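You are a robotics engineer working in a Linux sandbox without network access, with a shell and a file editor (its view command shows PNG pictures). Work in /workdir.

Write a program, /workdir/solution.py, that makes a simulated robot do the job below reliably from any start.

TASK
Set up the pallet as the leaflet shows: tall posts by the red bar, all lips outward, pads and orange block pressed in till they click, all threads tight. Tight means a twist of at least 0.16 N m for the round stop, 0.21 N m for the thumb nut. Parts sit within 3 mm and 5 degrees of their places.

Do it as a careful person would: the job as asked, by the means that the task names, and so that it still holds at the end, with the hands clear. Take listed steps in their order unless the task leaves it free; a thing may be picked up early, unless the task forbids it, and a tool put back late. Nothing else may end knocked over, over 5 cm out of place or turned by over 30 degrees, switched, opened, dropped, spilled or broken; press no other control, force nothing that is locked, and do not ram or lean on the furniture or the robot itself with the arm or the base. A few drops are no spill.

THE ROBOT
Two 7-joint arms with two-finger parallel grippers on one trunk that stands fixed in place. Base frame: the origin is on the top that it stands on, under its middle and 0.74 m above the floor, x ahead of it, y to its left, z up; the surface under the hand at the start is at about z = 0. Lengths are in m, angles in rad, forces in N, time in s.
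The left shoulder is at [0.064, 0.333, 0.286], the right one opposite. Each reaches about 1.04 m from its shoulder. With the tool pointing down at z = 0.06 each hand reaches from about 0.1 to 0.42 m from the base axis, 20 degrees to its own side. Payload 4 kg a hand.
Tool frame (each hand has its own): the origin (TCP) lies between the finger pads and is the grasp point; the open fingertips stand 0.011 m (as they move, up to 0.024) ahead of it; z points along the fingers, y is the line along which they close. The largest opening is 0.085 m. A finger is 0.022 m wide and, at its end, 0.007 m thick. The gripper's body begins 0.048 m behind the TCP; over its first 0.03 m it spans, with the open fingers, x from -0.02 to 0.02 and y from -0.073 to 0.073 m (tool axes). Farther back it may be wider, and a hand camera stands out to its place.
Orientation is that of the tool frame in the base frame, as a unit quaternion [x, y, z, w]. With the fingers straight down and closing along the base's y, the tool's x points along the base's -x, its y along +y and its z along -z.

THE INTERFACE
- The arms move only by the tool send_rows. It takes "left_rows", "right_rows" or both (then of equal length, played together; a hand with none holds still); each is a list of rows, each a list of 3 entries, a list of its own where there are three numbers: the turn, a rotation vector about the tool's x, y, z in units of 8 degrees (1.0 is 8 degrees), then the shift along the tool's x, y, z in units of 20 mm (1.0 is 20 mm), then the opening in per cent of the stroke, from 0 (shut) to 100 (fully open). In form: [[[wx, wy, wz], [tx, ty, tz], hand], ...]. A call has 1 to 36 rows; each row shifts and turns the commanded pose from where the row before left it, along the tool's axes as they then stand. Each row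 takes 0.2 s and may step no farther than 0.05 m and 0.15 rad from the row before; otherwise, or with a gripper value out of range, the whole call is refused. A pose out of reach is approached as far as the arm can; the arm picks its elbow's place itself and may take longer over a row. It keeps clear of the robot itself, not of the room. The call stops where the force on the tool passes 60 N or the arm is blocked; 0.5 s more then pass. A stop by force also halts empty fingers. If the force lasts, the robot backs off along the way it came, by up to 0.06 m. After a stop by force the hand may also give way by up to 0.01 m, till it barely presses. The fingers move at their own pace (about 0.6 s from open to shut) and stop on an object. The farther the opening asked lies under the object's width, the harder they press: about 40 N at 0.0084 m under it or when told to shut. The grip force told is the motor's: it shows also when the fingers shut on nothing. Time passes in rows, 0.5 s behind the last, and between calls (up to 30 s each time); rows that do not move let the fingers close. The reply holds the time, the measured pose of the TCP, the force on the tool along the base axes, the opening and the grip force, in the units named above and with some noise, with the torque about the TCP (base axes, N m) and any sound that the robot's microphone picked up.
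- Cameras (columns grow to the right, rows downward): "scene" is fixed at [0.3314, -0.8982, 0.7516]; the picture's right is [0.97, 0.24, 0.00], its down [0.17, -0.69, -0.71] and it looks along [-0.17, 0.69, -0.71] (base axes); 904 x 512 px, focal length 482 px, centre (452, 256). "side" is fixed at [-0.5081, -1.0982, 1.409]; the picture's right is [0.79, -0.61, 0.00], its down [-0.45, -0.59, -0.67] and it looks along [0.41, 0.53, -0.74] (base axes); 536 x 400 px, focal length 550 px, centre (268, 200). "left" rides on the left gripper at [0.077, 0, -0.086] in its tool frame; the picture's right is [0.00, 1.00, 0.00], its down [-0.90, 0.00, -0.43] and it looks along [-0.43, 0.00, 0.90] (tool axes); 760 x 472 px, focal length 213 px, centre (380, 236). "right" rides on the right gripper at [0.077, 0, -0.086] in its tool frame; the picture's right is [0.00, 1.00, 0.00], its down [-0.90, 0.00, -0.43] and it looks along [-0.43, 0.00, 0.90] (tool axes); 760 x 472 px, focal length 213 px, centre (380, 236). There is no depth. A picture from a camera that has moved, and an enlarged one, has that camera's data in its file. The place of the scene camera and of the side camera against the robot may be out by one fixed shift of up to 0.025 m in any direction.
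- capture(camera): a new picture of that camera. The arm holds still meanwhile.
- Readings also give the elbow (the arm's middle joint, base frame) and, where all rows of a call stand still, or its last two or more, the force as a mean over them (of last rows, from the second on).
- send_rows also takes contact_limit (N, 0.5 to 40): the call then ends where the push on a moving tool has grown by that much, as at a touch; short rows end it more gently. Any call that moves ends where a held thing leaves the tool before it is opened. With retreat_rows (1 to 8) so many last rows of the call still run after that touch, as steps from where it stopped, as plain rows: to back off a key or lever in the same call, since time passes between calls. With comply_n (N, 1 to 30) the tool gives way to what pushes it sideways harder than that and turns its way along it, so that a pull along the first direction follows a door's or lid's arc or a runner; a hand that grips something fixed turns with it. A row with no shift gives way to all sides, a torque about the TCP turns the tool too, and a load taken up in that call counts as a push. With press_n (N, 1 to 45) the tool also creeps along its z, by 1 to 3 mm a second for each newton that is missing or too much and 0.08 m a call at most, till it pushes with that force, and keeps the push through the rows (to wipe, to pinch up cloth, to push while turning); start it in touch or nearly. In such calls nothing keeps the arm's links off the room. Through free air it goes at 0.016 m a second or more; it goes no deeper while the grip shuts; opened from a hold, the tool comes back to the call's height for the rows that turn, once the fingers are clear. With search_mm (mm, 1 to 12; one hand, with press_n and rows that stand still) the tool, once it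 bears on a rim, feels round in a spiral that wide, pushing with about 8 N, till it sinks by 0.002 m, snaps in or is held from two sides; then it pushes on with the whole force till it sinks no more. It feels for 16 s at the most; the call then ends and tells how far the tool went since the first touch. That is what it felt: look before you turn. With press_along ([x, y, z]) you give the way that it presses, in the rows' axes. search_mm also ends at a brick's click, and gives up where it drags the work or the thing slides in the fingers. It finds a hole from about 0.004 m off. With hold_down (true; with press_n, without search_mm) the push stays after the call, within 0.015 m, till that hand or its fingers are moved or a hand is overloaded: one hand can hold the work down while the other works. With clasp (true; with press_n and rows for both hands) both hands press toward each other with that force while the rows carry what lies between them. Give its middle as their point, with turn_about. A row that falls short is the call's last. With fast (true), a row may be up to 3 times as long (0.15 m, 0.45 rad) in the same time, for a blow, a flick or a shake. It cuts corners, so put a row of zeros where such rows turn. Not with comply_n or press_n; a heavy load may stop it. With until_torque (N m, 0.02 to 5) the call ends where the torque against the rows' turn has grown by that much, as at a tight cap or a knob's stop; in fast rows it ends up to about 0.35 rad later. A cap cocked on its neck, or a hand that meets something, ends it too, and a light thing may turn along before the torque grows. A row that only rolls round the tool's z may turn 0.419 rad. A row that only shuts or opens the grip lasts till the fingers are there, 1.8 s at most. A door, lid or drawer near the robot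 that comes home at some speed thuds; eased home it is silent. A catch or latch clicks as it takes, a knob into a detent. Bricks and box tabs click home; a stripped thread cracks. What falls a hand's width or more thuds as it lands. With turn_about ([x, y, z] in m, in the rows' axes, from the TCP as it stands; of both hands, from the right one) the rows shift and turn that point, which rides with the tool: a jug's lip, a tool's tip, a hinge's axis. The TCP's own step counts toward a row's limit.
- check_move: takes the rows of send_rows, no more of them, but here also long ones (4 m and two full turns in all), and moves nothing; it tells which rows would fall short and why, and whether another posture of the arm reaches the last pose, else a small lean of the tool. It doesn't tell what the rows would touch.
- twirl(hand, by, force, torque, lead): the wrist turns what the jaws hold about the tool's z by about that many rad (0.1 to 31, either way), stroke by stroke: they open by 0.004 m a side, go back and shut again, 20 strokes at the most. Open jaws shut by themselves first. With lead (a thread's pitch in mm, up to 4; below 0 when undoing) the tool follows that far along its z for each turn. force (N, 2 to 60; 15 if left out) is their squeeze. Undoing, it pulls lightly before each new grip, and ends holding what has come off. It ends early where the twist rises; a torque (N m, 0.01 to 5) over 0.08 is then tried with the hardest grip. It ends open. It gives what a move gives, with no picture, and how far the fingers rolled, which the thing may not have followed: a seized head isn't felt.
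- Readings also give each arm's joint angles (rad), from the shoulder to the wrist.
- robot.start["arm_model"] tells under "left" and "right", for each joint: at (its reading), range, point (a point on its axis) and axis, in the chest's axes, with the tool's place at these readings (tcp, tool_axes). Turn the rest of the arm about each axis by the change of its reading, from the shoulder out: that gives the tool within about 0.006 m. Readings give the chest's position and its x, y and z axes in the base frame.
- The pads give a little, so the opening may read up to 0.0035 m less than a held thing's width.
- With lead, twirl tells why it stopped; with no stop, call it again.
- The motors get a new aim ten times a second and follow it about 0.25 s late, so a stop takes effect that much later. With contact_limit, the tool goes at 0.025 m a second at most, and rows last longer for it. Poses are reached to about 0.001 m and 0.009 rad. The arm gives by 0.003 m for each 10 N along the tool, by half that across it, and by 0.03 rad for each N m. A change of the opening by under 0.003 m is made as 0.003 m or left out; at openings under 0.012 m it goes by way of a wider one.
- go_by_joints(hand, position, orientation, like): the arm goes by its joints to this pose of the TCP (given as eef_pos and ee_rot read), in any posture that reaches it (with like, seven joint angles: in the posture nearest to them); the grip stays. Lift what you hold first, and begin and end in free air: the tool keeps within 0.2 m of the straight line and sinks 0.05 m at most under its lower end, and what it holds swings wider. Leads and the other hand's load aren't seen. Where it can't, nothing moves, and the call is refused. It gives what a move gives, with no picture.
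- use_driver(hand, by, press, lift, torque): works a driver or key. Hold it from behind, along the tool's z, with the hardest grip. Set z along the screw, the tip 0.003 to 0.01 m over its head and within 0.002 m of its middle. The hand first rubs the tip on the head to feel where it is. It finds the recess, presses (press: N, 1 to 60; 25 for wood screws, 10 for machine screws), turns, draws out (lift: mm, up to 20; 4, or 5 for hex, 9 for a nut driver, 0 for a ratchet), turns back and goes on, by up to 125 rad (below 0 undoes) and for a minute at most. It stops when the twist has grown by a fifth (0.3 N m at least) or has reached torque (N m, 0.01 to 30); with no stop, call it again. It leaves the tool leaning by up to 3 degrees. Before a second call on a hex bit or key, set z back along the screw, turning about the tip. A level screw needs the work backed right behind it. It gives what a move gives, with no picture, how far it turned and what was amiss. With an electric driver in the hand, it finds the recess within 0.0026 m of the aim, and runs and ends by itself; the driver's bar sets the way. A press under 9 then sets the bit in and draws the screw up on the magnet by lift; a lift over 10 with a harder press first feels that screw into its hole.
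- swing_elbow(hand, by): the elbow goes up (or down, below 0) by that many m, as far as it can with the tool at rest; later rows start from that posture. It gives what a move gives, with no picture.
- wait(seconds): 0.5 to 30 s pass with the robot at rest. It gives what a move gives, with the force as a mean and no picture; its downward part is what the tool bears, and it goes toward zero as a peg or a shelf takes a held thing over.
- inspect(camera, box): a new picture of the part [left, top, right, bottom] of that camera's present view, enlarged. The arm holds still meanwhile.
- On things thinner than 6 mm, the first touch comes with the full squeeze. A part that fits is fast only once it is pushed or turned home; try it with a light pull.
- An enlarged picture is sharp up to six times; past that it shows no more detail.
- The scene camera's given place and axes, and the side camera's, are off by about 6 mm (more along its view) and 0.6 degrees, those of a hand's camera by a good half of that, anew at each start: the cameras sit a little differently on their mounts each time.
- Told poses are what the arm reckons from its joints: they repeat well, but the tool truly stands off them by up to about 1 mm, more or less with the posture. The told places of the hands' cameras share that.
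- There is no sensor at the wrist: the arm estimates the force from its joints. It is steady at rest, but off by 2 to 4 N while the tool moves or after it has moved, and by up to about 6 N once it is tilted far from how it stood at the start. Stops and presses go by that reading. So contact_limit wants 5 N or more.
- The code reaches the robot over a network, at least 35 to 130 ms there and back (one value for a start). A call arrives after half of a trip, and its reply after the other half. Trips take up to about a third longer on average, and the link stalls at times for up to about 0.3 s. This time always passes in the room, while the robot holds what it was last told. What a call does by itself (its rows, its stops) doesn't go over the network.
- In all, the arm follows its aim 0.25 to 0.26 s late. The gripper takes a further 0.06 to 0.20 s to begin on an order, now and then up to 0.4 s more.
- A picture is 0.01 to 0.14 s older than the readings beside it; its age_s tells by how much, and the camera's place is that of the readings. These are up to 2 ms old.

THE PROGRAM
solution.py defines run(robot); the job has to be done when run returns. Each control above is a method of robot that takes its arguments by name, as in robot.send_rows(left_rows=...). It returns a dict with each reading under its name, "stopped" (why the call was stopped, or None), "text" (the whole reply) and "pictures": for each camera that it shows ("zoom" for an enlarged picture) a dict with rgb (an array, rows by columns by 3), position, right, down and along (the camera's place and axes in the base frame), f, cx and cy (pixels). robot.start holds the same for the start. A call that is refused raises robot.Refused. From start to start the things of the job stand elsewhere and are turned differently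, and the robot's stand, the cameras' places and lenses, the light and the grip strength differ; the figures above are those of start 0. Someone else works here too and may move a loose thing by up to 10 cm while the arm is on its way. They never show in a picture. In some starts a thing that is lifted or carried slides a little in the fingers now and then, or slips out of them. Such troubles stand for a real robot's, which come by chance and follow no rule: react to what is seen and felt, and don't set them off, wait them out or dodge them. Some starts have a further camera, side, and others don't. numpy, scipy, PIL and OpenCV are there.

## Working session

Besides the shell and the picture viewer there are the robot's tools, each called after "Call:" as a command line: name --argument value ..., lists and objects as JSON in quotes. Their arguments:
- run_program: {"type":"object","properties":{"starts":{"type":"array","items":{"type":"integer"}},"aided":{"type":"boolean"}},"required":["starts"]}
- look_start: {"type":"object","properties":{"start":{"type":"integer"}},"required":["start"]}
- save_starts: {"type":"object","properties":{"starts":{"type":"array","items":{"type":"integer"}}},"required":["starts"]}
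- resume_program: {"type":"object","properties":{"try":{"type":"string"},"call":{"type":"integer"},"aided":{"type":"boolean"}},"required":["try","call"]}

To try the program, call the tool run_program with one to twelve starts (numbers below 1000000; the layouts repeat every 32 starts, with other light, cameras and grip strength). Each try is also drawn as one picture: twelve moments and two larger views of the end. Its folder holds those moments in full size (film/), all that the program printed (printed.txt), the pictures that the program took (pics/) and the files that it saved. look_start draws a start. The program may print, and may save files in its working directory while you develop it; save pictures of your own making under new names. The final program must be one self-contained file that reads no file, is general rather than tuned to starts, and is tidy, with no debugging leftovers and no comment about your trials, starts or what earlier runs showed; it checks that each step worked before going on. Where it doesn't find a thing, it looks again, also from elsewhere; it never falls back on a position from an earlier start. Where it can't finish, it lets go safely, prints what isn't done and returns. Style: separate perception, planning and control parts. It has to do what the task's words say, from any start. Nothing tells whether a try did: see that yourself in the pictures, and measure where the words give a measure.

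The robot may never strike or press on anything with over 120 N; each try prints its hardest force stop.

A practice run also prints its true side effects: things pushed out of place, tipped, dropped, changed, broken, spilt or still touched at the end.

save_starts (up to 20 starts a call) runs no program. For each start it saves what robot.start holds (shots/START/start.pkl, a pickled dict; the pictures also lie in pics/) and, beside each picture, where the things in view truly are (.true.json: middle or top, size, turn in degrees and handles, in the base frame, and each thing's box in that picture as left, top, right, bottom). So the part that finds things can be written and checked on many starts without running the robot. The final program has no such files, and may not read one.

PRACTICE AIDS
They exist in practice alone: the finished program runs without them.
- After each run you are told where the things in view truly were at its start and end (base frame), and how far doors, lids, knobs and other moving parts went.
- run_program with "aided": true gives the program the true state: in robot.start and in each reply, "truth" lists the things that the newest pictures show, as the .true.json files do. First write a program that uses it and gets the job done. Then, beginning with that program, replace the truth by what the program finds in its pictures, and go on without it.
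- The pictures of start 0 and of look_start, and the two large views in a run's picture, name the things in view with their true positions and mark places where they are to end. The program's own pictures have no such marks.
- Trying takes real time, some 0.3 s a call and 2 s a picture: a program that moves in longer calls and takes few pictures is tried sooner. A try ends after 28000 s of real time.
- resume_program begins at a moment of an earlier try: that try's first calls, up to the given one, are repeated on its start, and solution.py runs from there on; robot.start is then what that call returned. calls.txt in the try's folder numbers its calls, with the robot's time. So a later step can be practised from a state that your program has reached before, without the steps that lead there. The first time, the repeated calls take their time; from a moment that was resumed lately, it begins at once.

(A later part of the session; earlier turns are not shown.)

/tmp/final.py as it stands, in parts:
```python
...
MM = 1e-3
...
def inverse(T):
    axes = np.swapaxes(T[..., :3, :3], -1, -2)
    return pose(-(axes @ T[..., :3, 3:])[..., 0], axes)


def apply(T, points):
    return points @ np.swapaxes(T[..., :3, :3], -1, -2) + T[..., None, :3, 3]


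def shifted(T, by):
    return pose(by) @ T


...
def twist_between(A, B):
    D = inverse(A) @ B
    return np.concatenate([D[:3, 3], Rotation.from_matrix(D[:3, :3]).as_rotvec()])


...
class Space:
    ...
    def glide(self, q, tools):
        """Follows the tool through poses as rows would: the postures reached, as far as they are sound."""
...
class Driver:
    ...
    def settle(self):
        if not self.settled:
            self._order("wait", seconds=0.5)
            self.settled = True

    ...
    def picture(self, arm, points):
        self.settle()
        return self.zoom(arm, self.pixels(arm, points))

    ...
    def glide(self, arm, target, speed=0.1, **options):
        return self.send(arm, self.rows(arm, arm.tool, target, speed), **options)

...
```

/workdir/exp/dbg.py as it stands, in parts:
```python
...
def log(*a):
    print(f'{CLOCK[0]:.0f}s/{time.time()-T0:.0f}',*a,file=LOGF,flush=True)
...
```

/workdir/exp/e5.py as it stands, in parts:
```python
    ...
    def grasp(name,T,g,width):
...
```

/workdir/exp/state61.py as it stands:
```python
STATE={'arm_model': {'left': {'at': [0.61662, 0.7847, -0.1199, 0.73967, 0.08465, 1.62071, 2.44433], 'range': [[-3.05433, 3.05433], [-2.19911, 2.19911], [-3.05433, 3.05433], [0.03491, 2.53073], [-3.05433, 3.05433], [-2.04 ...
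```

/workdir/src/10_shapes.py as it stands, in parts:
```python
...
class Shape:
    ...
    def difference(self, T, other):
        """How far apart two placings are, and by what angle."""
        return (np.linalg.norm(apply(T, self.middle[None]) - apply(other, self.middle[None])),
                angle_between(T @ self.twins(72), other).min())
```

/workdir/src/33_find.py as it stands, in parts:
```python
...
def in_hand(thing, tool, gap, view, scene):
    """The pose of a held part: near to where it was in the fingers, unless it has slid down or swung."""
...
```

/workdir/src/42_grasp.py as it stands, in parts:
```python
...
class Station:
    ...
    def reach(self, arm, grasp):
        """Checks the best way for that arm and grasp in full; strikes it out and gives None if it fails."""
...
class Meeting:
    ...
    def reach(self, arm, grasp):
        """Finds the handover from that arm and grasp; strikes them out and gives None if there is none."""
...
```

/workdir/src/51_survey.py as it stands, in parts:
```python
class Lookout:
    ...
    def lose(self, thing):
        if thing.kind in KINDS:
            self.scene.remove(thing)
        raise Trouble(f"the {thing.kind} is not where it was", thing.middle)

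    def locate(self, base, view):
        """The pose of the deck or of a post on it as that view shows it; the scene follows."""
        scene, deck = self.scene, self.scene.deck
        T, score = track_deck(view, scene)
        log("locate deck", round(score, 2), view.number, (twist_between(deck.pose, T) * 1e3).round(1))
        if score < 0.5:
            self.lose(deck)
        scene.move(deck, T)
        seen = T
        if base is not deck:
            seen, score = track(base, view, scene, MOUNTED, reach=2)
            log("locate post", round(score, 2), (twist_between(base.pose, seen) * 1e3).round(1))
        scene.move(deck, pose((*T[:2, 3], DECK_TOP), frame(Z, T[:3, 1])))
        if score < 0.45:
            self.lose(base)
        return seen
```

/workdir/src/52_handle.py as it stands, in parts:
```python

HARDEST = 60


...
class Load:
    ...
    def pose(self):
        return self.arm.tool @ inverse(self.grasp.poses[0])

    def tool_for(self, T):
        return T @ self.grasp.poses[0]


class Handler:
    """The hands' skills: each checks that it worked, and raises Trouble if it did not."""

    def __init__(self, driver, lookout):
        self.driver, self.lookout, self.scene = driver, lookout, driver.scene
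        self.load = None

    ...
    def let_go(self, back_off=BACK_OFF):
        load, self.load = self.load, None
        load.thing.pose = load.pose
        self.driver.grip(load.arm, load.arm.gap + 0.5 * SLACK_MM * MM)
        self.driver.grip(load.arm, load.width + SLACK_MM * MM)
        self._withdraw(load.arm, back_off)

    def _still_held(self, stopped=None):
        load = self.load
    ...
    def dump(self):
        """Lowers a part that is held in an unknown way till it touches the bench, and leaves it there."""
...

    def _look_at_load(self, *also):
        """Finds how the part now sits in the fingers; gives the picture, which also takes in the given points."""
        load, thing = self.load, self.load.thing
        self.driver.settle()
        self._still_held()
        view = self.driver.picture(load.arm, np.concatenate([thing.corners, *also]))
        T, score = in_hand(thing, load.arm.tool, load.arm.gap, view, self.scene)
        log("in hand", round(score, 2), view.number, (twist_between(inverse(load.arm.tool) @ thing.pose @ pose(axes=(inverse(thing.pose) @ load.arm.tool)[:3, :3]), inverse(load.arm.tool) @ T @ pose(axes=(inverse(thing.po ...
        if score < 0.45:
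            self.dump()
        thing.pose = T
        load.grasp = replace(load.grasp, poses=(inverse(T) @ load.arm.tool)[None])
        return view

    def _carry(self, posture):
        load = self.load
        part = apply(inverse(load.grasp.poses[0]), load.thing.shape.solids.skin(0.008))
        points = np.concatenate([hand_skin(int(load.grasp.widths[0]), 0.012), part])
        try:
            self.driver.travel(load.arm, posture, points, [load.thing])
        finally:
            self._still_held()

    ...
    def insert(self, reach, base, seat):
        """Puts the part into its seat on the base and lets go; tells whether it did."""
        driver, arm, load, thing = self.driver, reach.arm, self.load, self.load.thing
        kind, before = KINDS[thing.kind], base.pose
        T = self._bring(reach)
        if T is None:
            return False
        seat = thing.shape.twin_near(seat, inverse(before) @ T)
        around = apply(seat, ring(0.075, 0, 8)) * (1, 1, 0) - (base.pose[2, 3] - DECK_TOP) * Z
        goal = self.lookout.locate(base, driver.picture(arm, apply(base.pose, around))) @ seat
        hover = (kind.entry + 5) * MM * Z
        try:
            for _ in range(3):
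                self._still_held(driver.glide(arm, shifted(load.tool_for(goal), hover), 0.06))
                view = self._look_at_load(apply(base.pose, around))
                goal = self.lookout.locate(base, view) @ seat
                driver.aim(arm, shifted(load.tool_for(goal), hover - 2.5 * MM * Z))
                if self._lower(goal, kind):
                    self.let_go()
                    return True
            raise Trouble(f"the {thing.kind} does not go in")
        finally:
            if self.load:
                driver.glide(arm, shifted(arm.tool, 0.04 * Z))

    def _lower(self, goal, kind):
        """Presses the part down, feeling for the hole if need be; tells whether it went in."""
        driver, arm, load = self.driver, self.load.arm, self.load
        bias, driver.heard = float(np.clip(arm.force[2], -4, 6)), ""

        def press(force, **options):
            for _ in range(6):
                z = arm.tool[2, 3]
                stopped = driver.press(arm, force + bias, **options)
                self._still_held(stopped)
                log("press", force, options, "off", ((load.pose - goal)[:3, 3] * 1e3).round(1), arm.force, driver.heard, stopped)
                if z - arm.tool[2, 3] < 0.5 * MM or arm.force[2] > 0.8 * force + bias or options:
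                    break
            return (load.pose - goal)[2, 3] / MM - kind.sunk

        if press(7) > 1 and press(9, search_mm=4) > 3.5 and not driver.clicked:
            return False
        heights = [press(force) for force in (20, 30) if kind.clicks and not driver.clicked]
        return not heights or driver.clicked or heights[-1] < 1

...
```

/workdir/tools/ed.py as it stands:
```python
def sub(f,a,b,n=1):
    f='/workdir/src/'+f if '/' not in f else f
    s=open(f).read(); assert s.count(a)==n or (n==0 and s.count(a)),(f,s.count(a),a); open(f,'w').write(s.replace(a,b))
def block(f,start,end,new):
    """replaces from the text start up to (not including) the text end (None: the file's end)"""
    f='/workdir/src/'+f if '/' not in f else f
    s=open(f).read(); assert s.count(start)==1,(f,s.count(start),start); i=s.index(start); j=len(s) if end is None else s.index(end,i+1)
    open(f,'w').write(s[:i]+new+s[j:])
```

```bash
cd /workdir && cat src/32_scene.py && cat src/11_parts.py && ls runs | tail -15
```

```text
def ground_grid(low, high, cell, z=0.0):
    xs, ys = (np.arange(a, b, cell) for a, b in zip(low, high))
    return np.stack(np.broadcast_arrays(xs[:, None], ys[None], z), -1)


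def find_bench(views):
    """The bench's frame: its green top gives the place, and the beige walls on two sides the way round."""
    cell, grid = 0.01, ground_grid((-1.5, -1.5), (1.501, 1.501), 0.01)
    points = grid.reshape(-1, 3)
    green = np.max([np.where(view.sees(points), view.shade("bench", view.project(points)[0]), -1)
                    for view in views], 0).reshape(grid.shape[:2])
    evidence = np.where(green < 0, 0, 1.15 * green - 0.15).astype(np.float32)
    found = []
    for yaw in np.radians(np.arange(-90, 90, 1.5)):
        turned = cv2.warpAffine(evidence, cv2.getRotationMatrix2D((150, 150), -np.degrees(yaw), 1), evidence.shape)
        sums = cv2.blur(turned, tuple(int(round(2 * half / cell)) | 1 for half in BENCH[::-1]))
        best = np.unravel_index(sums.argmax(), sums.shape)
        found.append((sums[best], turn(Z, yaw) @ pose(grid[best])))
    bench = max(found, key=lambda item: item[0])[1]

    around = ground_grid(-BENCH - 0.3, BENCH + 0.3, 0.03).reshape(-1, 3)
    beyond = np.abs(around[:, :2]) - BENCH
    around = around[(beyond.max(1) > 0.07) & (beyond.min(1) < 0)]
    walled = np.where((around[:, :2] > BENCH).any(1), 1, -1)
    around = apply(bench, around)
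    votes = 0
    for view in views:
        greenness, warmth, _ = view.sample(view.tint(), view.project(around)[0]).T
        votes += (view.sees(around) * (greenness < -0.1) * walled * np.clip(warmth - 0.07, -0.1, 0.1)).sum()
    return bench if votes > 0 else bench @ turn(Z, np.pi)


@dataclass(eq=False)
class Thing:
    """Something on the bench; base is what it has been mounted on."""
    kind: str
    shape: Shape
    pose: np.ndarray
    score: float = 1.0
    base: "Thing" = None

    @property
    def middle(self):
        return apply(self.pose, self.shape.middle[None])[0]

    @property
    def solids(self):
        return self.shape.solids.moved(self.pose)

    @property
    def bulk(self):
        return self.shape.bulk.moved(self.pose)

    @property
    def corners(self):
        return apply(self.pose, self.shape.corners)

    @property
    def outline(self):
        return apply(self.pose, self.shape.points[::len(self.shape.points) // 100 + 1])


class Scene:
    """All that is known about the room.

    doubt is how far the bench may be off, and unexplored the height that unknown things may reach up to.
    """

    def __init__(self, arms):
        self.arms, self.trunk = arms, trunk_solids([arm.kinematics.shoulder for arm in arms])
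        self.forget()

    def forget(self):
        self.things, self.bench, self.doubt, self.unexplored = [], np.eye(4), 0.035, 0.27

    def of_kind(self, kind):
        return [thing for thing in self.things if thing.kind == kind]

    def loose(self):
        return [thing for thing in self.things if thing.kind in KINDS and not thing.base]

    @property
    def deck(self):
        return self.of_kind("deck")[0]

    def move(self, thing, T):
        """Gives a thing a new pose, and takes along what is mounted on it."""
        for other in self.things:
            if other.base is thing:
                self.move(other, T @ inverse(thing.pose) @ other.pose)
        thing.pose = T

    def remove(self, thing):
        """Strikes a thing out, with what is mounted on it."""
        self.things[:] = [other for other in self.things if thing not in (other, other.base)]

    def missing(self):
        return [name for name, kind in KINDS.items() for _ in range(kind.count - len(self.of_kind(name)))]

    def bulk(self, *without):
        return joined(thing.bulk for thing in self.things if thing not in without)

    def screens(self, *without):
        """What the things surely hide from view."""
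        return joined(thing.solids for thing in self.things if thing not in without).grown(-MM)

    def coloured(self, colour):
        return joined(thing.solids for thing in self.things if thing.shape.colour == colour)

    def robot(self):
        """The robot as it now stands in the way of the cameras."""
        return self.trunk + joined(arm.links() + hand(max(arm.gap - 3 * MM, 0)).moved(arm.tool) for arm in self.arms)

    def space(self, arm, *without, parked=False):
        top = box((*-BENCH - 0.03, -0.1), (*BENCH + 0.03, self.unexplored), 1)
        others = joined((other.parked() if parked else other).bulk() for other in self.arms if other is not arm)
        standing = ROOM.grown(self.doubt).moved(self.bench) + self.trunk + others + self.bulk(*without)
        return Space(arm, self.bench, top.moved(self.bench), standing)

    def around(self, place, radius, cell=0.005):
        ground = self.ground(cell, 0.01)
        away = np.linalg.norm((ground - place)[:, :2], axis=1)
        return ground[away < away.min() + radius]

    def ground(self, cell, border=0.0):
        """Places on the bench that the arms can get at."""
        cells = apply(self.bench, ground_grid(border - BENCH, BENCH - border, cell).reshape(-1, 3))
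        reach = np.min([np.linalg.norm((cells - arm.kinematics.shoulder)[:, :2], axis=1) for arm in self.arms], 0)
        return cells[(reach < 0.8) & (self.trunk.distance(cells) > 0)]


def deck_shape():
    angle = np.linspace(-np.pi / 2, np.pi / 2, 13)
    outline = np.vstack([np.column_stack([65 + 85 * np.cos(angle), 85 * np.sin(angle)]), [(-150, 85), (-150, -85)]])
    edges = [loft(*[np.column_stack([outline, np.full(len(outline), z)]) for z in (-14, 0)]),
             rim(rectangle(24.4, 10.4, 0, (-8, 0)))]
    edges += [rim(rectangle(20.4, 20.4, 0, (x, y))) for x in (-68, 52) for y in (-56, 56)]
    plate = box((-150, -85, -14), (65, 85, 0)) + rod((65, 0, -14), (65, 0, 0), 84.5)
    studs = joined(rod((-128, y, 0), (-128, y, 32), 3) for y in (28, -28)) + rod((112, 0, 0), (112, 0, 16), 4)
    return Shape("cream", plate, edges, 2.5, unseen=studs + box((-135, -70, -26), (100, 70, -10)))


def post_shape(height):
    profile = np.array([(-19, 0), (19, 0), (19, height + 20), (14, height + 20), (9, height + 13.5), (9, height),
                        (-19, height)])
    edges = [loft(*[np.column_stack([np.full(len(profile), x), profile]) for x in (-17, 17)]),
             loft(rectangle(16.6, 16.6, -12), rectangle(20, 20, -10.3), rectangle(20, 20, 0)),
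             rim(ring(4.2, height, 16, (0, -3)))]
    solids = (box((-17, -19, 0), (17, 19, height)) + box((-17, 9, height - 2), (17, 19, height + 14))
              + box((-17, 14, height), (17, 19, height + 20)) + box((-9.5, -9.5, -12), (9.5, 9.5, 2)))
    return Shape("cream", solids, edges)


def pad_shape():
    edges = [lathe((2.85, -7), (3.85, -5.75), (3.85, 0), (8.8, 0), (8.8, 9.2), (7.7, 10.8))]
    return Shape("blue", rod((0, 0, 0), (0, 0, 10.6), 8.8) + rod((0, 0, -6.8), (0, 0, 2), 3.8), edges, 1, folds=0)


def block_shape():
    edges = [loft(rectangle(38, 22, 0, corner=0.5), rectangle(40, 24, 1, corner=1.5),
                  rectangle(40, 24, 11, corner=1.5), rectangle(38, 22, 12, corner=0.5)),
             loft(rectangle(24, 10, -8), rectangle(24, 10, 0)), rim(ring(6.6, 12, 24))]
    return Shape("orange", box((-20, -12, 0), (20, 12, 12)) + box((-12, -5, -8), (12, 5, 2)), edges, folds=2)


def bar_shape():
    edges = [loft(rectangle(24, 100, -10, corner=4), rectangle(24, 100, 10, corner=4))]
    edges += [rim(ring(3.6, 10 * up, 16, (0, y))[::up]) for up in (1, -1) for y in (28, -28)]
    return Shape("red", box((-12, -49.5, -10), (12, 49.5, 10)), edges, folds=2, flips=True)


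def stop_shape():
    edges = [lathe((17.5, 0), (17.5, 57.7), (15.2, 60)), rim(ring(4.3, 0, 16)[::-1]), rim(ring(5, 60, 16)),
             groove(17.5, 17.3)]
    return Shape("cream", rod((0, 0, 0), (0, 0, 60), 17.5), edges, folds=0)


def nut_shape():
    lobes = 13 + 0.9 * np.cos(np.arange(48) * np.pi / 3)
    edges = [loft(ring(lobes, 4, 48), ring(lobes, 17, 48)), lathe((8, 0), (8, 4)),
             rim(ring(3.3, 17, 16)), rim(ring(3.3, 0, 16)[::-1])]
    return Shape("black", rod((0, 0, 4), (0, 0, 17), 13.2) + rod((0, 0, 0), (0, 0, 6), 8), edges, folds=8)


def tray_shape(length, width, height):
    edges = [loft(rectangle(length, width, 0, corner=8), rectangle(length, width, height, corner=8))]
    return Shape("slate", box((-length / 2, -width / 2, 0), (length / 2, width / 2, height)), edges, 3,
                 folds=4 if length == width else 2)


def leaflet_shape():
    """A card that leans back along y over its flat foot."""
    lean = pose((0, -95, 1), rot(X * np.radians(62)))
    edges = [loft(*[apply(lean, rectangle(420, 298, z, (0, 149))) for z in (-1, 1)])]
    card = box((-210, 0, -3), (210, 298, 1)).moved(pose(lean[:3, 3] * MM, lean[:3, :3]))
    foot, prop = box((-210, -96, -2), (210, 96, 2)), box((-130, -5, 0), (130, 75, 160))
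    return Shape("cream", foot + card, edges, 6, unseen=prop)


# The bench's top, and what stands about it: x points to its back, y along it to the wall.
BENCH = np.array([0.425, 0.65])
BENCH_TOP = Shape("bench", box((-425, -650, -30), (425, 650, 0)),
                  [loft(*[rectangle(850, 1300, z) for z in (-30, 0)])], 12)
BINS = box((248, -530, 310), (430, -390, 416)) + box((248, 390, 310), (430, 530, 416))
ROOM = (box((410, -1500, -100), (900, 1500, 1500)) + box((-1500, 670, -100), (900, 1200, 1500)) + BINS
        + box((-425, -1500, -100), (425, -720, 150)) + box((150, -1500, 0), (425, -720, 700)))

DECK, DECK_TOP = deck_shape(), 26 * MM
# The deck's top, and the holes, label and screws on it.
DECK_FACE = box((-147, -82, -0.1), (65, 82, 0)) + rod((65, 0, -0.1), (65, 0, 0), 82)
DECK_MARKS = joined(box((x - a, y - b, -1), (x + a, y + b, 0)) for x, y, a, b in [
    (-68, 56, 10, 10), (-68, -56, 10, 10), (52, 56, 10, 10), (52, -56, 10, 10), (-8, 0, 12, 5), (-8, -68, 20, 8),
    (-130, 70, 4, 4), (-130, -70, 4, 4), (-70, 0, 4, 4), (55, 0, 4, 4)]) + DECK.bulk[2:5]
# The large things: their shape, the height of its origin, and the heights at which to look for it.
LARGE = {"leaflet": (leaflet_shape(), 0, (0.001, 0.05, 0.1, 0.15, 0.2, 0.25)), "deck": (DECK, DECK_TOP, (0.025,)),
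         "pad board": (tray_shape(210, 180, 14), 0, (0.013,)), "post holder": (tray_shape(170, 170, 18), 0, (0.017,))}
FLOORS = np.array([0, 6, 14, 18, 26]) * MM
LOBES = turn(Z, np.pi / 8)[:3, :3]


@dataclass(eq=False)
class Kind:
    """A sort of part. Lengths are in mm."""
    shape: Shape
    count: int
    pinches: list       # where fingers can press: closing axis, width, middle, half breadth, half height, cost
    rests: list         # how it can be set down: which way is then up, and how shaky that is
    top: tuple          # the middle of the face that is up when it is mounted
    entry: float        # how far above its seat it meets its hole or stud
    sunk: float         # how far above its seat it may stay under a light push
    fussy: float = 1.0  # how much a leaning hand is to be shunned when it is put in
    clicks: bool = False
    pitch: float = 0.0
    tight: float = 0.0  # the least twist that its thread has to bear, in N m
    stem: float = 0.0   # the width of a pinch that leaves the rest of it free for the other hand


def post_kind(height):
    middle = height / 2
    return Kind(post_shape(height), 2, [(X, 34, middle * Z, 19, middle, 0), (Y, 38, middle * Z, 17, middle, 1)],
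                [(Z, 1.2), (X, 0), (-X, 0), (Y, 0), (-Y, 0)], (0, -6, height), entry=12, sunk=2)


KINDS = {
    "block": Kind(block_shape(), 1, [(Y, 24, 6 * Z, 18, 5, 0), (X, 40, 6 * Z, 10, 5, 0.3)],
                  [(Z, 1), (X, 1.5), (-Z, 0)], (0, 0, 12), entry=8, sunk=2, fussy=4, clicks=True),
    "bar": Kind(bar_shape(), 1, [(X, 24, 0 * Y, 45, 10, 0), (Z, 20, 0 * Y, 45, 12, 0),
                                 (X, 24, 34 * Y, 12, 10, 1.2), (Z, 20, 34 * Y, 12, 12, 1.2)],
                [(Z, 0), (X, 0), (Y, 2)], (0, 0, 10), entry=32, sunk=2, fussy=2),
    "nut": Kind(nut_shape(), 2, [(LOBES @ X, 26, 10.5 * Z, 5, 6.5, 0)], [(Z, 0), (LOBES @ X, 1)], (0, 0, 17),
                entry=12, sunk=7, fussy=2, pitch=1.0, tight=0.21),
    "stop": Kind(stop_shape(), 1, [(X, 35, 29 * Z, 0, 28, 0), (Z, 60, 30 * Z, 10, 10, 6)], [(Z, 0.5), (X, 1)],
                 (0, 0, 60), entry=16, sunk=8, pitch=1.25, tight=0.16),
    "tall post": post_kind(52),
    "short post": post_kind(30),
    "pad": Kind(pad_shape(), 4, [(X, 18, 4.7 * Z, 0, 4.7, 0), (X, 8, -3 * Z, 0, 3, 0)], [(Z, 1), (X, 0.5), (-Z, 0)],
                (0, 0, 11), entry=7, sunk=2, fussy=6, clicks=True, stem=8),
}
SHAPES = {name: kind.shape for name, kind in KINDS.items()}
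034_start60
034_start61
034_start62
035_start61
036_start61
037_start63
037_start64
037_start65
037_start66
037_start67
037_start68
037_start69
037_start70
037_start71
037_start72
```

```bash
cd /workdir && cat src/33_find.py && cat /tmp/askew.py; export PYTHONPATH=$PYTHONPATH:tools OMP_NUM_THREADS=1; python3 tools/lg.py '037_start71' 1700 2100 | cut -c1-200 | head -120
```

```text
def outlined(view, plain, beyond, depth):
    """What the edges on a plain surface enclose, with the pixels beyond it that are known to belong."""
    scale = min(depth / view.f / (0.6 * MM), 1)
    light, plain, beyond = (cv2.resize(image.astype(np.float32), None, fx=scale, fy=scale, interpolation=cv2.INTER_AREA)
                            for image in (np.log(view.blurred(1).mean(2) + 20), plain, beyond))
    bend = np.abs(cv2.Laplacian(cv2.GaussianBlur(light, (0, 0), 0.9), -1, ksize=3)) * (plain > 0.9)
    sharp = bend > max(5 * np.median(bend[plain >= min(plain.max(), 0.5)]), 0.03)
    empty = (cv2.blur(sharp.astype(np.float32), (5, 5)) < 0.25) & (beyond < 0.5)
    radius = 0.025 * scale * view.f / depth
    near = cv2.distanceTransform(empty.astype(np.uint8), cv2.DIST_L2, 3) < radius
    filled = cv2.distanceTransform(near.astype(np.uint8), cv2.DIST_L2, 3) > radius
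    return cv2.resize(filled.astype(np.uint8), view.size.tolist()) > 0


def unexplained(view, colour, scene):
    """How much each pixel speaks for an unknown thing of that colour, from 0 to 1.

    Before a known thing of that colour it cannot tell, but on the deck's plain top edges give a part away.
    """
    share, alike = view.mask(colour) / np.float32(255), view.cover(scene.coloured(colour).grown(3 * MM))
    trust = np.where(alike, np.float32(0.45), np.float32(1))
    for deck in scene.of_kind("deck") if colour == DECK.colour else ():
        marks = DECK_MARKS.moved(deck.pose) + scene.bulk(deck).near(deck.middle, 0.3) + view.screens
        plain = view.cover(DECK_FACE.moved(deck.pose)) & ~view.cover(marks.grown(3 * MM))
        if plain.any():
            beyond = share * ~alike * ~view.cover(view.screens.grown(5 * MM))
            trust = np.where(plain, outlined(view, plain, beyond, np.linalg.norm(deck.middle - view.eye)), trust)
    return share * trust


def colour_shares(colours, points, views, scene, anywhere=False):
    """In what share of the views that show a point before the bench it has each colour, and how many do."""
    totals, count = np.zeros((len(colours), len(points)), np.float32), np.zeros(len(points), np.float32)
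    cards = joined(thing.bulk[1:] for thing in scene.of_kind("leaflet"))
    screens = (BINS.moved(scene.bench) + cards).grown(8 * MM)
    top = box((*0.015 - BENCH, -MM), (*BENCH - 0.015, 0), 1).moved(scene.bench)
    for view in views:
        pixels, depth = view.project(points)
        seen = np.flatnonzero(view.inside(pixels) & (depth > 0.02))
        columns, rows = np.round(pixels[seen]).astype(int).T
        clear = ((view.cover(top) | anywhere) & ~view.cover(screens + view.screens.grown(4 * MM)))[rows, columns]
        count[seen[clear]] += 1
        for total, colour in zip(totals, colours):
            total[seen[clear]] += unexplained(view, colour, scene)[rows[clear], columns[clear]]
    return totals / np.maximum(count, 1), count


def sweep(shape, z, levels, views, scene):
    """Finds a large level thing by laying its sections at some heights over the bench, turned every way."""
    cell, reach = 0.01, int(shape.radius / 0.01) + 4
    grid = ground_grid(-BENCH, BENCH, cell)
    points = np.concatenate([apply(scene.bench, grid.reshape(-1, 3)) + level * Z for level in levels])
    (share,), count = colour_shares([shape.colour], points, views, scene, anywhere=True)
    evidence = np.where(count > 0, ramp(share, 0.3, 0.8) - 0.5, 0)
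    evidence[scene.bulk().distance(points) < cell] = -0.5
    around = ground_grid([-reach * cell] * 2, [(reach + 0.5) * cell] * 2, cell)
    yaws = np.arange(0, 2 * np.pi / shape.folds, 0.06)
    scores = np.zeros((len(yaws),) + grid.shape[:2])
    for score, yaw in zip(scores, yaws):
        for level, layer in zip(levels, evidence.reshape((-1,) + score.shape)):
            away = shape.solids.moved(pose(z * Z, rot(yaw * Z))).distance(around + level * Z)
            stencil = np.where(away < 0.5 * cell, 1, np.where((away > cell) & (away < 3 * cell), -0.5, 0))
            score += cv2.filter2D(layer, -1, stencil, borderType=cv2.BORDER_CONSTANT)
    k, *where = np.unravel_index(scores.argmax(), scores.shape)
    return scene.bench @ pose(grid[tuple(where)] + z * Z, rot(yaws[k] * Z))


def find_large(kind, views, scene):
    """The likeliest pose of the leaflet, the deck or a tray."""
    shape, z, levels = LARGE[kind]
    T = sweep(shape, z, levels, views, scene)
    starts = [T, T @ turn(Z, np.pi)] if shape.folds == 1 else [T]
    if kind == "leaflet":
        starts = [max(starts, key=lambda start: start[:3, 1] @ scene.bench[:3, 0])]
    views = [view for view in views if view.sees(apply(T, shape.points[::5])).mean() > 0.1] or views
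    fits = [fit(shape, T, views, (20, 12, 8, 5, 3), LEVEL, others=scene.screens(), doubt=2 * MM) for T in starts]
    return Thing(kind, shape, *best_of(fits))


def best_of(fits):
    """The best of some poses with their scores."""
    return max(fits, key=lambda found: found[1])


def by_score(thing):
    return thing.score


SURE = 0.78


@dataclass(eq=False)
class Spot:
    """A place where something of a colour seems to lie, and the close views of it."""
    colour: str
    place: np.ndarray
    views: list = field(default_factory=list)


def find_spots(kinds, ground, views, scene, spare):
    """The largest lumps of those parts' colours over the ground that no known thing accounts for."""
    colours = [SHAPES[kind].colour for kind in kinds]
    sizes = {SHAPES[kind].colour: SHAPES[kind].radius for kind in sorted(kinds, key=lambda kind: -SHAPES[kind].radius)}
    floors = np.where(scene.deck.solids.distance(ground + 0.02 * Z) < 0.01, DECK_TOP, FLOORS[-2])
    for body in [thing.solids[:1] for thing in scene.things if thing.base]:
        over = body.distance(ground + body.poses[0, 2, 3] * Z) < 5 * MM
        floors[over] = np.maximum(floors[over], body.poses[0, 2, 3] + body.extents[0, 2])
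    levels = np.maximum(floors - DECK_TOP, 0)[:, None] + np.arange(0.005, 0.08, 0.008)
    points = (ground[:, None] + levels[..., None] * Z).reshape(-1, 3)
    shares, seen = colour_shares(list(sizes), points, views, scene)
    heights = (levels - floors[:, None]).ravel()
    spots = []
    for (colour, size), share in zip(sizes.items(), shares):
        weights = ramp(share * seen / (seen + 1), 0.45, 0.65) * (heights < 0.002 + 1.3 * size)
        inner = np.flatnonzero(weights)
        inner = inner[(scene.bulk() + scene.trunk).distance(points[inner]) > (8 if colour == "cream" else 2) * MM]
        near = cKDTree(points[inner]).query_ball_point(points[inner], size + 3 * MM)
        left = weights[inner]
        for _ in range(colours.count(colour) + spare if len(inner) else 0):
            lump = max(near, key=lambda members: left[members].sum())
            if left[lump].sum() < 0.4 * (size / 0.01) ** 2:
                break
            spots.append(Spot(colour, np.average(points[inner[lump]], 0, left[lump])))
            left = left * (np.linalg.norm((points[inner] - spots[-1].place)[:, :2], axis=1) > size + 8 * MM)
    return spots


@functools.cache
def all_ways_up(shape):
    """Orientations that cover every way in which a shape can lie."""
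    ups = unit([up for up in itertools.product((0, 1, -1), repeat=3) if any(up)])
    kept = np.zeros((0, 4, 4))
    for up in sorted(ups, key=np.count_nonzero):
        for T in turn(Z, circle(20)) @ pose(axes=frame(up, np.eye(3)[np.abs(up).argmin()]).T):
            if not (angle_between((T @ shape.twins(48))[:, None], kept) < 0.2).any():
                kept = np.concatenate([kept, T[None]])
    return kept[:, :3, :3]


def at_rest(thing, views, scene):
    """Sets a part exactly level if it lies flat on the bench or on a tray."""
    shape, T = thing.shape, thing.pose
    up = T[2, :3] * (np.abs(T[2, :3]) > 0.7)
    if not shape.folds and abs(T[2, 2]) < 0.7:
        up = T[2, :3] * (1, 1, 0)
    if unit(up) @ T[2, :3] < np.cos(0.14):
        return thing
    R = rot(np.cross(T[:3, :3] @ unit(up), Z)) @ T[:3, :3]
    level = pose(thing.middle - R @ shape.middle, R)
    foot = apply(level, shape.corners)[:, 2].min()
    floor = min(FLOORS, key=lambda z: abs(z - foot))
    if abs(floor - foot) < 2 * MM:
        level = shifted(level, (floor - foot) * Z)
    level, score = fit(shape, level, views, (1.5, 1, 0.7), LEVEL, others=scene.screens(thing))
    return replace(thing, pose=level, score=score) if score > thing.score - 0.05 else thing


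def recognise(spot, kinds, scene):
    """Which of those kinds of part lies at a spot, and how."""
    shown = [(view, unexplained(view, spot.colour, scene)) for view in spot.views[:4]]
    others, found, rng = scene.screens(), [], np.random.default_rng(0)
    floor = DECK_TOP * (scene.deck.solids.distance(ring(0.015, 0.02, 8, spot.place[:2])).max() < 0)

    def fitted(kind, T, reaches):
        thing = Thing(kind, SHAPES[kind], *fit(SHAPES[kind], T, spot.views[:4], reaches, others=others))
        depth = -min(thing.corners[:, 2].min(), others.distance(thing.solids[:1].skin(0.01)).min() - MM)
        return replace(thing, score=thing.score - 0.3 * ramp(depth, 3 * MM, 8 * MM))

    for count, jitter in ((8, 0), (24, 3 * MM)):
        for kind in kinds:
            shape = SHAPES[kind]
            play = min(0.006 + 0.35 * shape.radius, 0.022)
            reaches = np.array([4, 3, 1.8, 1.1]) * min(shape.radius / 0.02, 1.2)
            starts = likely_poses(shape, shown, spot.place, all_ways_up(shape), play, floor, count)
            starts += [shifted(T, rng.normal(0, jitter, 3)) for T in starts[:8] * 2 if jitter]
            best = max((fitted(kind, T, reaches) for T in starts), key=by_score)
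            body = shape.solids.poses[0, :3, 3]
            flips = [best.pose @ pose(body - R @ body, R) for R in rot(np.pi * np.array([0 * X, X, Y, Z]))]
            tried = [fitted(kind, T, (2.5, 1.5, 1, 0.7)) for T in flips]
            log("   flips", kind, [round(float(t.score), 2) for t in tried])
            found += tried
        if max(found, key=by_score).score > SURE:
            break
    return at_rest(max(found, key=by_score), spot.views, scene)


def gone(thing, view, scene):
    """Whether a view shows that a thing is no longer where it was."""
    points = thing.solids.grown(-2.5 * MM).skin(max(thing.shape.radius / 6, 3 * MM))
    seen = view.sees(points) & ~(scene.screens(thing).grown(3 * MM) + view.screens.grown(4 * MM)).hide(points, view.eye)
    if seen.mean() < 0.4 or np.linalg.norm(thing.middle - view.eye) > 0.45:
        return False
    return view.shade(thing.shape.colour, view.project(points[seen])[0]).mean() < 0.35


def unmatched(thing, views, scene):
    """Whether the views show no edges where a thing ought to have them."""
    others = scene.screens(thing)
    shown, total = np.sum([agreement(thing.shape, thing.pose, view, others, 2.5 * MM) for view in views], 0)
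    log("there?", thing.kind, round(shown), round(total))
    return total > 60 and shown < 0.3 * total


# How far things may be from where they are thought to be, along and about the axes.
RESTING = (3 * MM, 3 * MM, 0.4 * MM, 0.02, 0.02, 0.1)
STANDING = (3 * MM, 3 * MM, 0.7 * MM, 0.003, 0.003, 0.02)
MOUNTED = (0.6 * MM, 0.6 * MM, 0.15 * MM, 0.003, 0.003, 0.01)
OFFERED = (1.5 * MM, 1.5 * MM, 0.1 * MM, 0.02, 0.02, 0.02)
HELD = (0.7 * MM, MM, 0.25 * MM, 0.015, 0.025, 0.03)
SLID = (0.5 * MM, MM, 4 * MM, 0.02, 0.08, 0.03)


def track(thing, view, scene, slack, axes=np.eye(3), reach=4, start=None, about=None):
    """Fits a thing to one close view, from where it is thought to be or from the given start."""
    reaches = [step for step in (12, 8, 6, 4, 3, 2, 1.2, 0.8, 0.6) if step <= reach]
    return fit(thing.shape, thing.pose if start is None else start, [view], reaches, slack, axes,
               scene.screens(thing).grown(0.8 * MM), 0.15 * MM, about=about)


def track_deck(view, scene):
    """The deck's pose in a close view. The fit is also tried from all round, lest it take one edge for another."""
    T, score = best_of(track(scene.deck, view, scene, STANDING, reach=reach) for reach in (2, 6))
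    starts = shifted(T, ring(2 * MM, 0, 6))
    other, better = best_of(track(scene.deck, view, scene, STANDING, reach=2, start=start) for start in starts)
    return (other, better) if better > score + 0.02 else (T, score)


def in_hand(thing, tool, gap, view, scene):
    """The pose of a held part: near to where it was in the fingers, unless it has slid down or swung."""
    firm, score = track(thing, view, scene, HELD, tool[:3, :3], 2)
    aside = abs((apply(firm, thing.shape.middle[None])[0] - thing.middle) @ tool[:3, 0])
    if score > 0.82 and aside < 1.2 * MM:
        return firm, score
    for nudge in ring(1.5 * MM, 0, 6) @ tool[:3, :3].T if score < 0.75 else ():
        T, fitness = track(thing, view, scene, HELD, tool[:3, :3], 2, shifted(thing.pose, nudge))
        if fitness > score + 0.03:
            firm, score, aside = T, fitness, abs((T - thing.pose)[:3, 3] @ tool[:3, 0])
    face = ground_grid((-0.01, fingertip(gap) - 0.035), (0.0101, fingertip(gap)), 2 * MM)
    face = apply(tool, face.reshape(-1, 3)[:, [0, 2, 1]])
    depth = thing.solids.distance(face)
    pinch = pose(face[depth < max(depth.min() + MM, 0)].mean(0), tool[:3, :3])
    axes = frame(tool[:3, 1], Z)[:, [0, 2, 1]] * (-1, 1, 1)
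    starts = [shifted(pinch @ turn(Y, angle) @ inverse(pinch) @ thing.pose, -drop * MM * Z)
              for angle in ((0,) if score > 0.6 else (0, 0.25, -0.25)) for drop in (2, 6, 11)]
    found = [track(thing, view, scene, SLID, axes, 3, start, pinch[:3, 3]) for start in starts]
    found = [(T, fitness) for T, fitness in found if thing.shape.solids.moved(T).distance(face).min() < MM]
    slid, better = best_of(found or [(firm, score)])
    log("  firm", round(score, 2), round(aside * 1e3, 1), "slid", round(better, 2), ((slid - thing.pose)[:3, 3] * 1e3).round(1))
    sank = (slid - thing.pose)[2, 3] < 0 or score < 0.6
    return (slid, better) if sank and better > score + (0.05 if aside < 1.2 * MM else -0.02) else (firm, score)


def on_seat(thing, seat, view, scene):
    """The pose of a part that stands on or over its seat."""
    kind = KINDS[thing.kind]
    slack = (0.25 * MM, 0.25 * MM, 4 * MM, 0.01, 0.01, 0.3 if kind.pitch else 0.02)
    seat = thing.shape.twin_near(seat, thing.pose)
    starts = [shifted(seat @ turn(Z, angle), height * MM * Z) for height in range(0, min(kind.entry, 12) + 1, 3)
              for angle in ((0, np.pi / 8) if thing.shape.folds == 8 else (0,))]
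    return best_of(track(thing, view, scene, slack, reach=2, start=T) for T in starts)
exec(open('/workdir/tools/dev.py').read())
import re
def log(*a): pass
rows=[]
for f in sorted(glob.glob('/workdir/runs/03[347]*/log.txt')):
    run=f.split('/')[-2]
    if run=='034_start61': continue
    L=open(f).read().split('\n'); views,sc,d=load(run,False); sc.bench=d['bench']; sc.things=things_of(d)
    t0=int([l for l in L if 'on seat' in l][-1].split('s/')[0])
    groups=[[v for v in views if v.time>t0+1]] if run!='037_start71' else [[v for v in views if a<v.time<b] for a,b in((1831,1848),(1860,1891),(1911,1943))]
    for vs in groups:
      for t in sc.things:
        if t.kind in KINDS:
            o=sc.screens(t)
            T,s=fit(t.shape,t.pose,vs,(6,4,2.5,1.5),others=o); T0,s0=fit(t.shape,t.pose,vs,(1.5,1.5),MOUNTED,others=o)
            a,u=t.shape.difference(T,t.pose); rows.append((s-s0,run,t.kind,round(s0,2),round(s,2),round(a*1e3,1),round(u,3)))
rows.sort(reverse=True); print(len(rows))
for r in rows[:14]: print(r[1:])
print([r[1:] for r in rows if (r[5]>2.5 or r[6]>0.07) and 'post' in r[2]])
## 037_start71
1811 in hand 0.68 217 [0.2 0.3 0. -0.3 -3.4 0.5] 16.8
1814 in hand 0.65 219 [4.6 -0. 5.9 0.4 206.4 0.2] 17.6
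1825 press 30 {} off [-1.9 -0.7 -7.6] [-2.88 5.5 30.86] snap None
1830 locate post 0.56 [0.1 0.3 -0. -0.3 0.5 -0.2]
1830 on seat pad 0.0 220 [0. 0. 0. -0. 0. 2879.8]
1830 TROUBLE pad the pad is not where it was
1847 there? leaflet 170 190
1847 there? leaflet 170 190
1847 there? deck 373 396
1847 there? deck 373 396
1847 there? pad board 252 264
1847 there? pad board 252 264
1847 there? post holder 19 22
1847 there? post holder 19 22
1847 there? bar 12 12
1847 there? nut 25 30
1847 there? nut 0 0
1847 there? tall post 142 170
1847 there? tall post 70 86
1847 there? stop 243 315
1847 there? pad 70 71
1847 there? short post 320 341
1847 there? pad 0 0
1847 there? short post 218 316
1847 there? pad 130 137
1847 there? block 110 123
1859 shove None
1859 TROUBLE pad the pad is not where it was
1890 there? leaflet 146 187
1890 there? leaflet 146 187
1890 there? deck 522 545
1890 there? deck 522 545
1890 there? pad board 357 384
1890 there? pad board 357 384
1890 there? post holder 171 191
1890 there? post holder 171 191
1890 there? bar 169 191
1890 there? nut 86 94
1890 there? nut 69 80
1890 there? tall post 300 352
1890 there? tall post 389 434
1890 there? stop 283 339
1890 there? pad 135 139
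1890 there? short post 290 315
1890 there? pad 123 128
1890 there? short post 235 424
1890 there? pad 131 137
1890 there? block 214 248
1910 shove None
1910 TROUBLE pad the pad is not where it was
1942 there? leaflet 215 265
1942 there? leaflet 215 265
1942 there? deck 1005 1040
1942 there? deck 1005 1040
1942 there? pad board 328 380
1942 there? pad board 328 380
1942 there? post holder 230 249
1942 there? post holder 230 249
1942 there? bar 294 306
1942 there? nut 202 218
1942 there? nut 89 93
1942 there? tall post 392 413
1942 there? tall post 883 961
1942 there? stop 637 735
1942 there? pad 32 35
1942 there? short post 745 803
1942 there? pad 239 245
1942 there? short post 586 748
1942 there? pad 352 360
1942 there? block 730 745
1954 found pad 0.75 [299.5 -39.4 62.][-11.3 -3.3 -91.4] [236, 237, 238]
1988 found pad 0.77 [300.8 -38. 62.2][-11.7 0.1 -73.2] [241, 242, 243]
1988 shove None
1988 TROUBLE pad the pad is not where it was
2021 there? leaflet 194 287
2021 there? leaflet 194 287
2021 there? deck 621 856
2021 there? deck 621 856
2021 there? pad board 256 298
2021 there? pad board 256 298
2021 there? post holder 31 34
2021 there? post holder 31 34
2021 there? bar 66 82
2021 there? nut 32 56
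2021 there? nut 57 93
2021 there? tall post 315 458
2021 there? tall post 338 445
2021 there? stop 364 484
2021 there? pad 101 142
2021 there? short post 426 532
2021 there? pad 0 0
2021 there? short post 325 567
2021 there? pad 161 195
2021 there? block 362 499
2040 found pad 0.78 [301.2 -37.6 61.9][11. 3.9 87.6] [249, 250]
2067 shove None
2067 TROUBLE pad the pad is not where it was
2098 there? leaflet 238 404
2098 there? leaflet 238 404
2098 there? deck 786 1178
2098 there? deck 786 1178
2098 there? pad board 630 728
2098 there? pad board 630 728
2098 there? post holder 202 227
2098 there? post holder 202 227
2098 there? bar 270 494
2098 there? nut 200 313
2098 there? nut 245 378
2098 there? tall post 407 648
2098 there? tall post 607 741
2098 there? stop 448 683
2098 there? pad 213 291
2098 there? short post 557 796
2098 there? pad 225 282
2098 there? short post 510 882
2098 there? pad 205 283
2098 there? block 358 496
```

```bash
cd /workdir && cp -r src bak/src_c9 && export PYTHONPATH=$PYTHONPATH:tools OMP_NUM_THREADS=1 && cat > /tmp/e1.py <<'EOF'
from ed import *
sub('52_handle.py','''    def tool_for(self, T):
        return T @ self.grasp.poses[0]
''','''    def tool_for(self, T):
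        return T @ self.grasp.poses[0]

    def has_slid_to(self, T):
        away, turned = self.thing.shape.difference(self.pose, T)
        return away > 2.2 * MM or turned > 0.08

    def is_at(self, T):
        self.thing.pose, self.grasp = T, replace(self.grasp, poses=(inverse(T) @ self.arm.tool)[None])
''')
block('52_handle.py','    def _look_at_load(self, *also):','    def _carry(self, posture):','''    def _sight(self, *also):
        """Where the held part seems to be, how surely, and the picture, which also takes in the given points."""
        load, thing = self.load, self.load.thing
        self.driver.settle()
        self._still_held()
        view = self.driver.picture(load.arm, np.concatenate([thing.corners, *also]))
        T, score = in_hand(thing, load.arm.tool, load.arm.gap, view, self.scene)
        log("in hand", round(score, 2), view.number, (twist_between(inverse(load.arm.tool) @ thing.pose @ pose(axes=(inverse(thing.pose) @ load.arm.tool)[:3, :3]), inverse(load.arm.tool) @ T @ pose(axes=(inverse(thing.pose) @ load.arm.tool)[:3, :3])) * 1e3).round(1), round(load.arm.gap * 1e3, 1))
        return T, score, view

    def _look_at_load(self):
        """Finds how the part now sits in the fingers; tells whether it has slid."""
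        T, score, _ = self._sight()
        if score < RECOGNISED:
            self.dump()
        has_slid = self.load.has_slid_to(T)
        self.load.is_at(T)
        return has_slid

''')
sub('52_handle.py','''        load = self.load
        before = load.grasp.poses[0]
        self._carry(reach.raised)
        self._look_at_load()
        away, turned = load.thing.shape.difference(inverse(before), inverse(load.grasp.poses[0]))
        return reach.tool @ inverse(before) if away < 2.2 * MM and turned < 0.08 else None
''','''        T = reach.tool @ inverse(self.load.grasp.poses[0])
        self._carry(reach.raised)
        return None if self._look_at_load() else T
''')
sub('52_handle.py','''                self._still_held(driver.glide(arm, shifted(load.tool_for(goal), hover), 0.06))
                view = self._look_at_load(apply(base.pose, around))
                goal = self.lookout.locate(base, view) @ seat
''','''                view = self._hover(shifted(goal, hover), apply(base.pose, around))
                if view is None:
                    return False
                goal = self.lookout.locate(base, view) @ seat
''')
sub('52_handle.py','''    def _lower(self, goal, kind):
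''','''    def _hover(self, T, around):
        """Holds the part at a pose just over its seat; gives a picture of both, or None if it has slid.

        The seat may hide the part there, so a slide is believed only if it also shows from higher up.
        """
        driver, load, arm = self.driver, self.load, self.load.arm
        self._still_held(driver.glide(arm, load.tool_for(T), 0.06))
        seen, score, view = self._sight(around)
        if score > RECOGNISED and not load.has_slid_to(seen):
            load.is_at(seen)
            return view
        log("doubtful hover")
        self._still_held(driver.glide(arm, shifted(arm.tool, 0.04 * Z), 0.06))
        if self._look_at_load():
            return None
        self._still_held(driver.glide(arm, load.tool_for(T), 0.06))
        return self._sight(around)[2]

    def _lower(self, goal, kind):
''')
sub('52_handle.py','HARDEST = 60\n','HARDEST = 60        # the hardest grip, in N\nRECOGNISED = 0.45   # the least score at which a held part counts as seen\n')
EOF
cat tools/ed.py; python3 /tmp/e1.py; grep -n "def difference" -A8 src/10_shapes.py; grep -h "locate post" runs/03[3-7]*/log.txt | awk '{print $4}' | sort -n | uniq -c | head -20; grep -n "locate post" runs/037_start71/log.txt | tail; grep -n "" runs/037_start71/calls.txt | awk '$0 ~ /18[0-3][0-9]\./' | head -40
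```

```text
def sub(f,a,b,n=1):
    f='/workdir/src/'+f if '/' not in f else f
    s=open(f).read(); assert s.count(a)==n or (n==0 and s.count(a)),(f,s.count(a),a); open(f,'w').write(s.replace(a,b))
def block(f,start,end,new):
    """replaces from the text start up to (not including) the text end (None: the file's end)"""
    f='/workdir/src/'+f if '/' not in f else f
    s=open(f).read(); assert s.count(start)==1,(f,s.count(start),start); i=s.index(start); j=len(s) if end is None else s.index(end,i+1)
    open(f,'w').write(s[:i]+new+s[j:])
76:    def difference(self, T, other):
77-        """How far apart two placings are, and by what angle."""
78-        return (np.linalg.norm(apply(T, self.middle[None]) - apply(other, self.middle[None])),
79-                angle_between(T @ self.twins(72), other).min())
      1 0.56
      1 0.63
      1 0.71
      1 0.72
      4 0.73
      1 0.74
      1 0.75
      6 0.76
      9 0.77
     10 0.78
     13 0.79
     16 0.8
     17 0.81
     16 0.82
     15 0.83
     23 0.84
     25 0.85
     29 0.86
     37 0.87
     29 0.88
667:1702s/860 locate post 0.87 [-0.4 -0.1 -0.   0.6 -0.4 -0.6]
686:1729s/874 locate post 0.85 [-0.3 -0.4 -0.   0.3 -0.2  3.9]
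689:1732s/875 locate post 0.82 [-0.3 -0.6  0.   0.7  0.1  1.5]
694:1745s/881 locate post 0.88 [ 0.2 -0.6  0.   0.7  0.1  2.2]
711:1770s/894 locate post 0.89 [-0.1  0.1 -0.  -1.3 -0.1  1.1]
715:1772s/896 locate post 0.8 [-0.   0.1 -0.  -1.5  0.1  0.8]
720:1786s/902 locate post 0.85 [-0.2  0.2 -0.  -1.4 -0.  -0. ]
735:1811s/913 locate post 0.84 [ 0.  -0.1 -0.   1.  -0.   0.5]
739:1814s/915 locate post 0.85 [ 0.1  0.  -0.   0.1 -0.1 -1. ]
745:1830s/923 locate post 0.56 [ 0.1  0.3 -0.  -0.3  0.5 -0.2]
906:906 1800.9 s send_rows
907:907 1801.7 s send_rows
908:908 1802.4 s send_rows
909:909 1803.4 s send_rows
910:910 1804.5 s send_rows
911:911 1805.6 s send_rows
912:912 1806.7 s wait
913:913 1806.7 s inspect
914:914 1810.3 s go_by_joints
915:915 1811.4 s wait
916:916 1811.4 s inspect
917:917 1811.6 s inspect
918:918 1813.2 s send_rows
919:919 1814.3 s wait
920:920 1814.3 s inspect
921:921 1815.5 s send_rows
922:922 1816.3 s send_rows
923:923 1818.4 s send_rows
924:924 1820.5 s send_rows
925:925 1822.7 s send_rows
926:926 1824.8 s send_rows
927:927 1826.8 s send_rows
928:928 1827.8 s send_rows
929:929 1829.3 s send_rows
930:930 1830.3 s wait
931:931 1830.4 s inspect
932:932 1831.7 s send_rows
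933:933 1832.7 s go_by_joints
934:934 1834.9 s go_by_joints
935:935 1837.1 s go_by_joints
936:936 1839.4 s go_by_joints
```

```bash
cd /workdir && export PYTHONPATH=$PYTHONPATH:tools OMP_NUM_THREADS=1 && cat > /tmp/e2.py <<'EOF'
from ed import *
sub('51_survey.py','''        if score < 0.45:
            self.lose(base)
        return seen''','''        if base is not deck and score < 0.6:
            self.lose(base)
        return seen''')
EOF
python3 /tmp/e2.py; cat exp/dbg.py | head -80; python3 - <<'EOF'
import pickle,glob,numpy as np
print(glob.glob('/workdir/runs/037_start71/*'))
d=pickle.load(open('/workdir/runs/037_start71/rec.pkl','rb'))
print(d.keys())
for k,T,s in d['things']: print(k,(T[:3,3]*1e3).round(1))
s=open('/workdir/exp/state61.py').read(); exec(s); print(STATE.keys(), STATE['chest'])
EOF
```

```text
import resource,pickle,time,traceback,warnings
warnings.simplefilter("ignore")
np.set_printoptions(precision=3,suppress=True,linewidth=200)
LOGF=open('log.txt','w'); CLOCK=[0.0]; LAST=[None]; T0=time.time()
def log(*a):
    print(f'{CLOCK[0]:.0f}s/{time.time()-T0:.0f}',*a,file=LOGF,flush=True)
def eul(T): return f"{(T[:3,3]*1e3).round(1)}{Rotation.from_matrix(T[:3,:3]).as_euler('xyz',degrees=True).round(1)}"
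_read0=Driver._read
def _read1(self,reply):
    CLOCK[0]=reply['time_s']; LAST[0]={k:v for k,v in reply.items() if k!='pictures'}; return _read0(self,reply)
Driver._read=_read1
REC=[]
_view0=Driver._view
def _view1(self,camera,picture):
    v=_view0(self,camera,picture); v.number=len(REC)
    REC.append(dict(camera=camera,time=CLOCK[0],pic={k:(cv2.imencode('.jpg',x,[cv2.IMWRITE_JPEG_QUALITY,97,cv2.IMWRITE_JPEG_SAMPLING_FACTOR,cv2.IMWRITE_JPEG_SAMPLING_FACTOR_444])[1] if k=='rgb' else x) for k,x in picture.items()},
        screens=(v.screens.poses,v.screens.halves,v.screens.rounds),arms=[(a.q,a.tool,a.gap) for a in self.arms],mount=v.mount.error.copy()))
    return v
Driver._view=_view1
def dump(robot,**extra):
    pickle.dump(dict(rec=REC,start={k:v for k,v in robot.start.items() if k!='pictures'},**extra),open('rec.pkl','wb'))
['/workdir/runs/037_start71/log.txt', '/workdir/runs/037_start71/film', '/workdir/runs/037_start71/calls.txt', '/workdir/runs/037_start71/solution.py', '/workdir/runs/037_start71/rec.pkl', '/workdir/runs/037_start71/printed.txt', '/workdir/runs/037_start71/pics', '/workdir/runs/037_start71/film.png']
dict_keys(['rec', 'start', 'things', 'bench'])
leaflet [ 5.135e+02  3.000e-01 -0.000e+00]
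deck [227.8  -5.2  26. ]
pad board [ 289.2 -304.9   -0. ]
post holder [313.6 339.   -0. ]
bar [194.6 118.5  36. ]
nut [221.7 125.7  46. ]
nut [167.6 111.2  46. ]
tall post [156.1  46.   26. ]
tall post [264.3  75.   26. ]
stop [ 256.8 -113.3   26. ]
pad [159.   46.8  78. ]
short post [187.2 -69.9  26. ]
pad [261.4  74.2  78. ]
short post [295.3 -40.9  26. ]
pad [190.1 -69.1  56. ]
block [225.7   2.6  26. ]
dict_keys(['arm_model', 'chest', 'things', 'bench', 'mounts']) [0.0, 0.0001, 0.2858]
```

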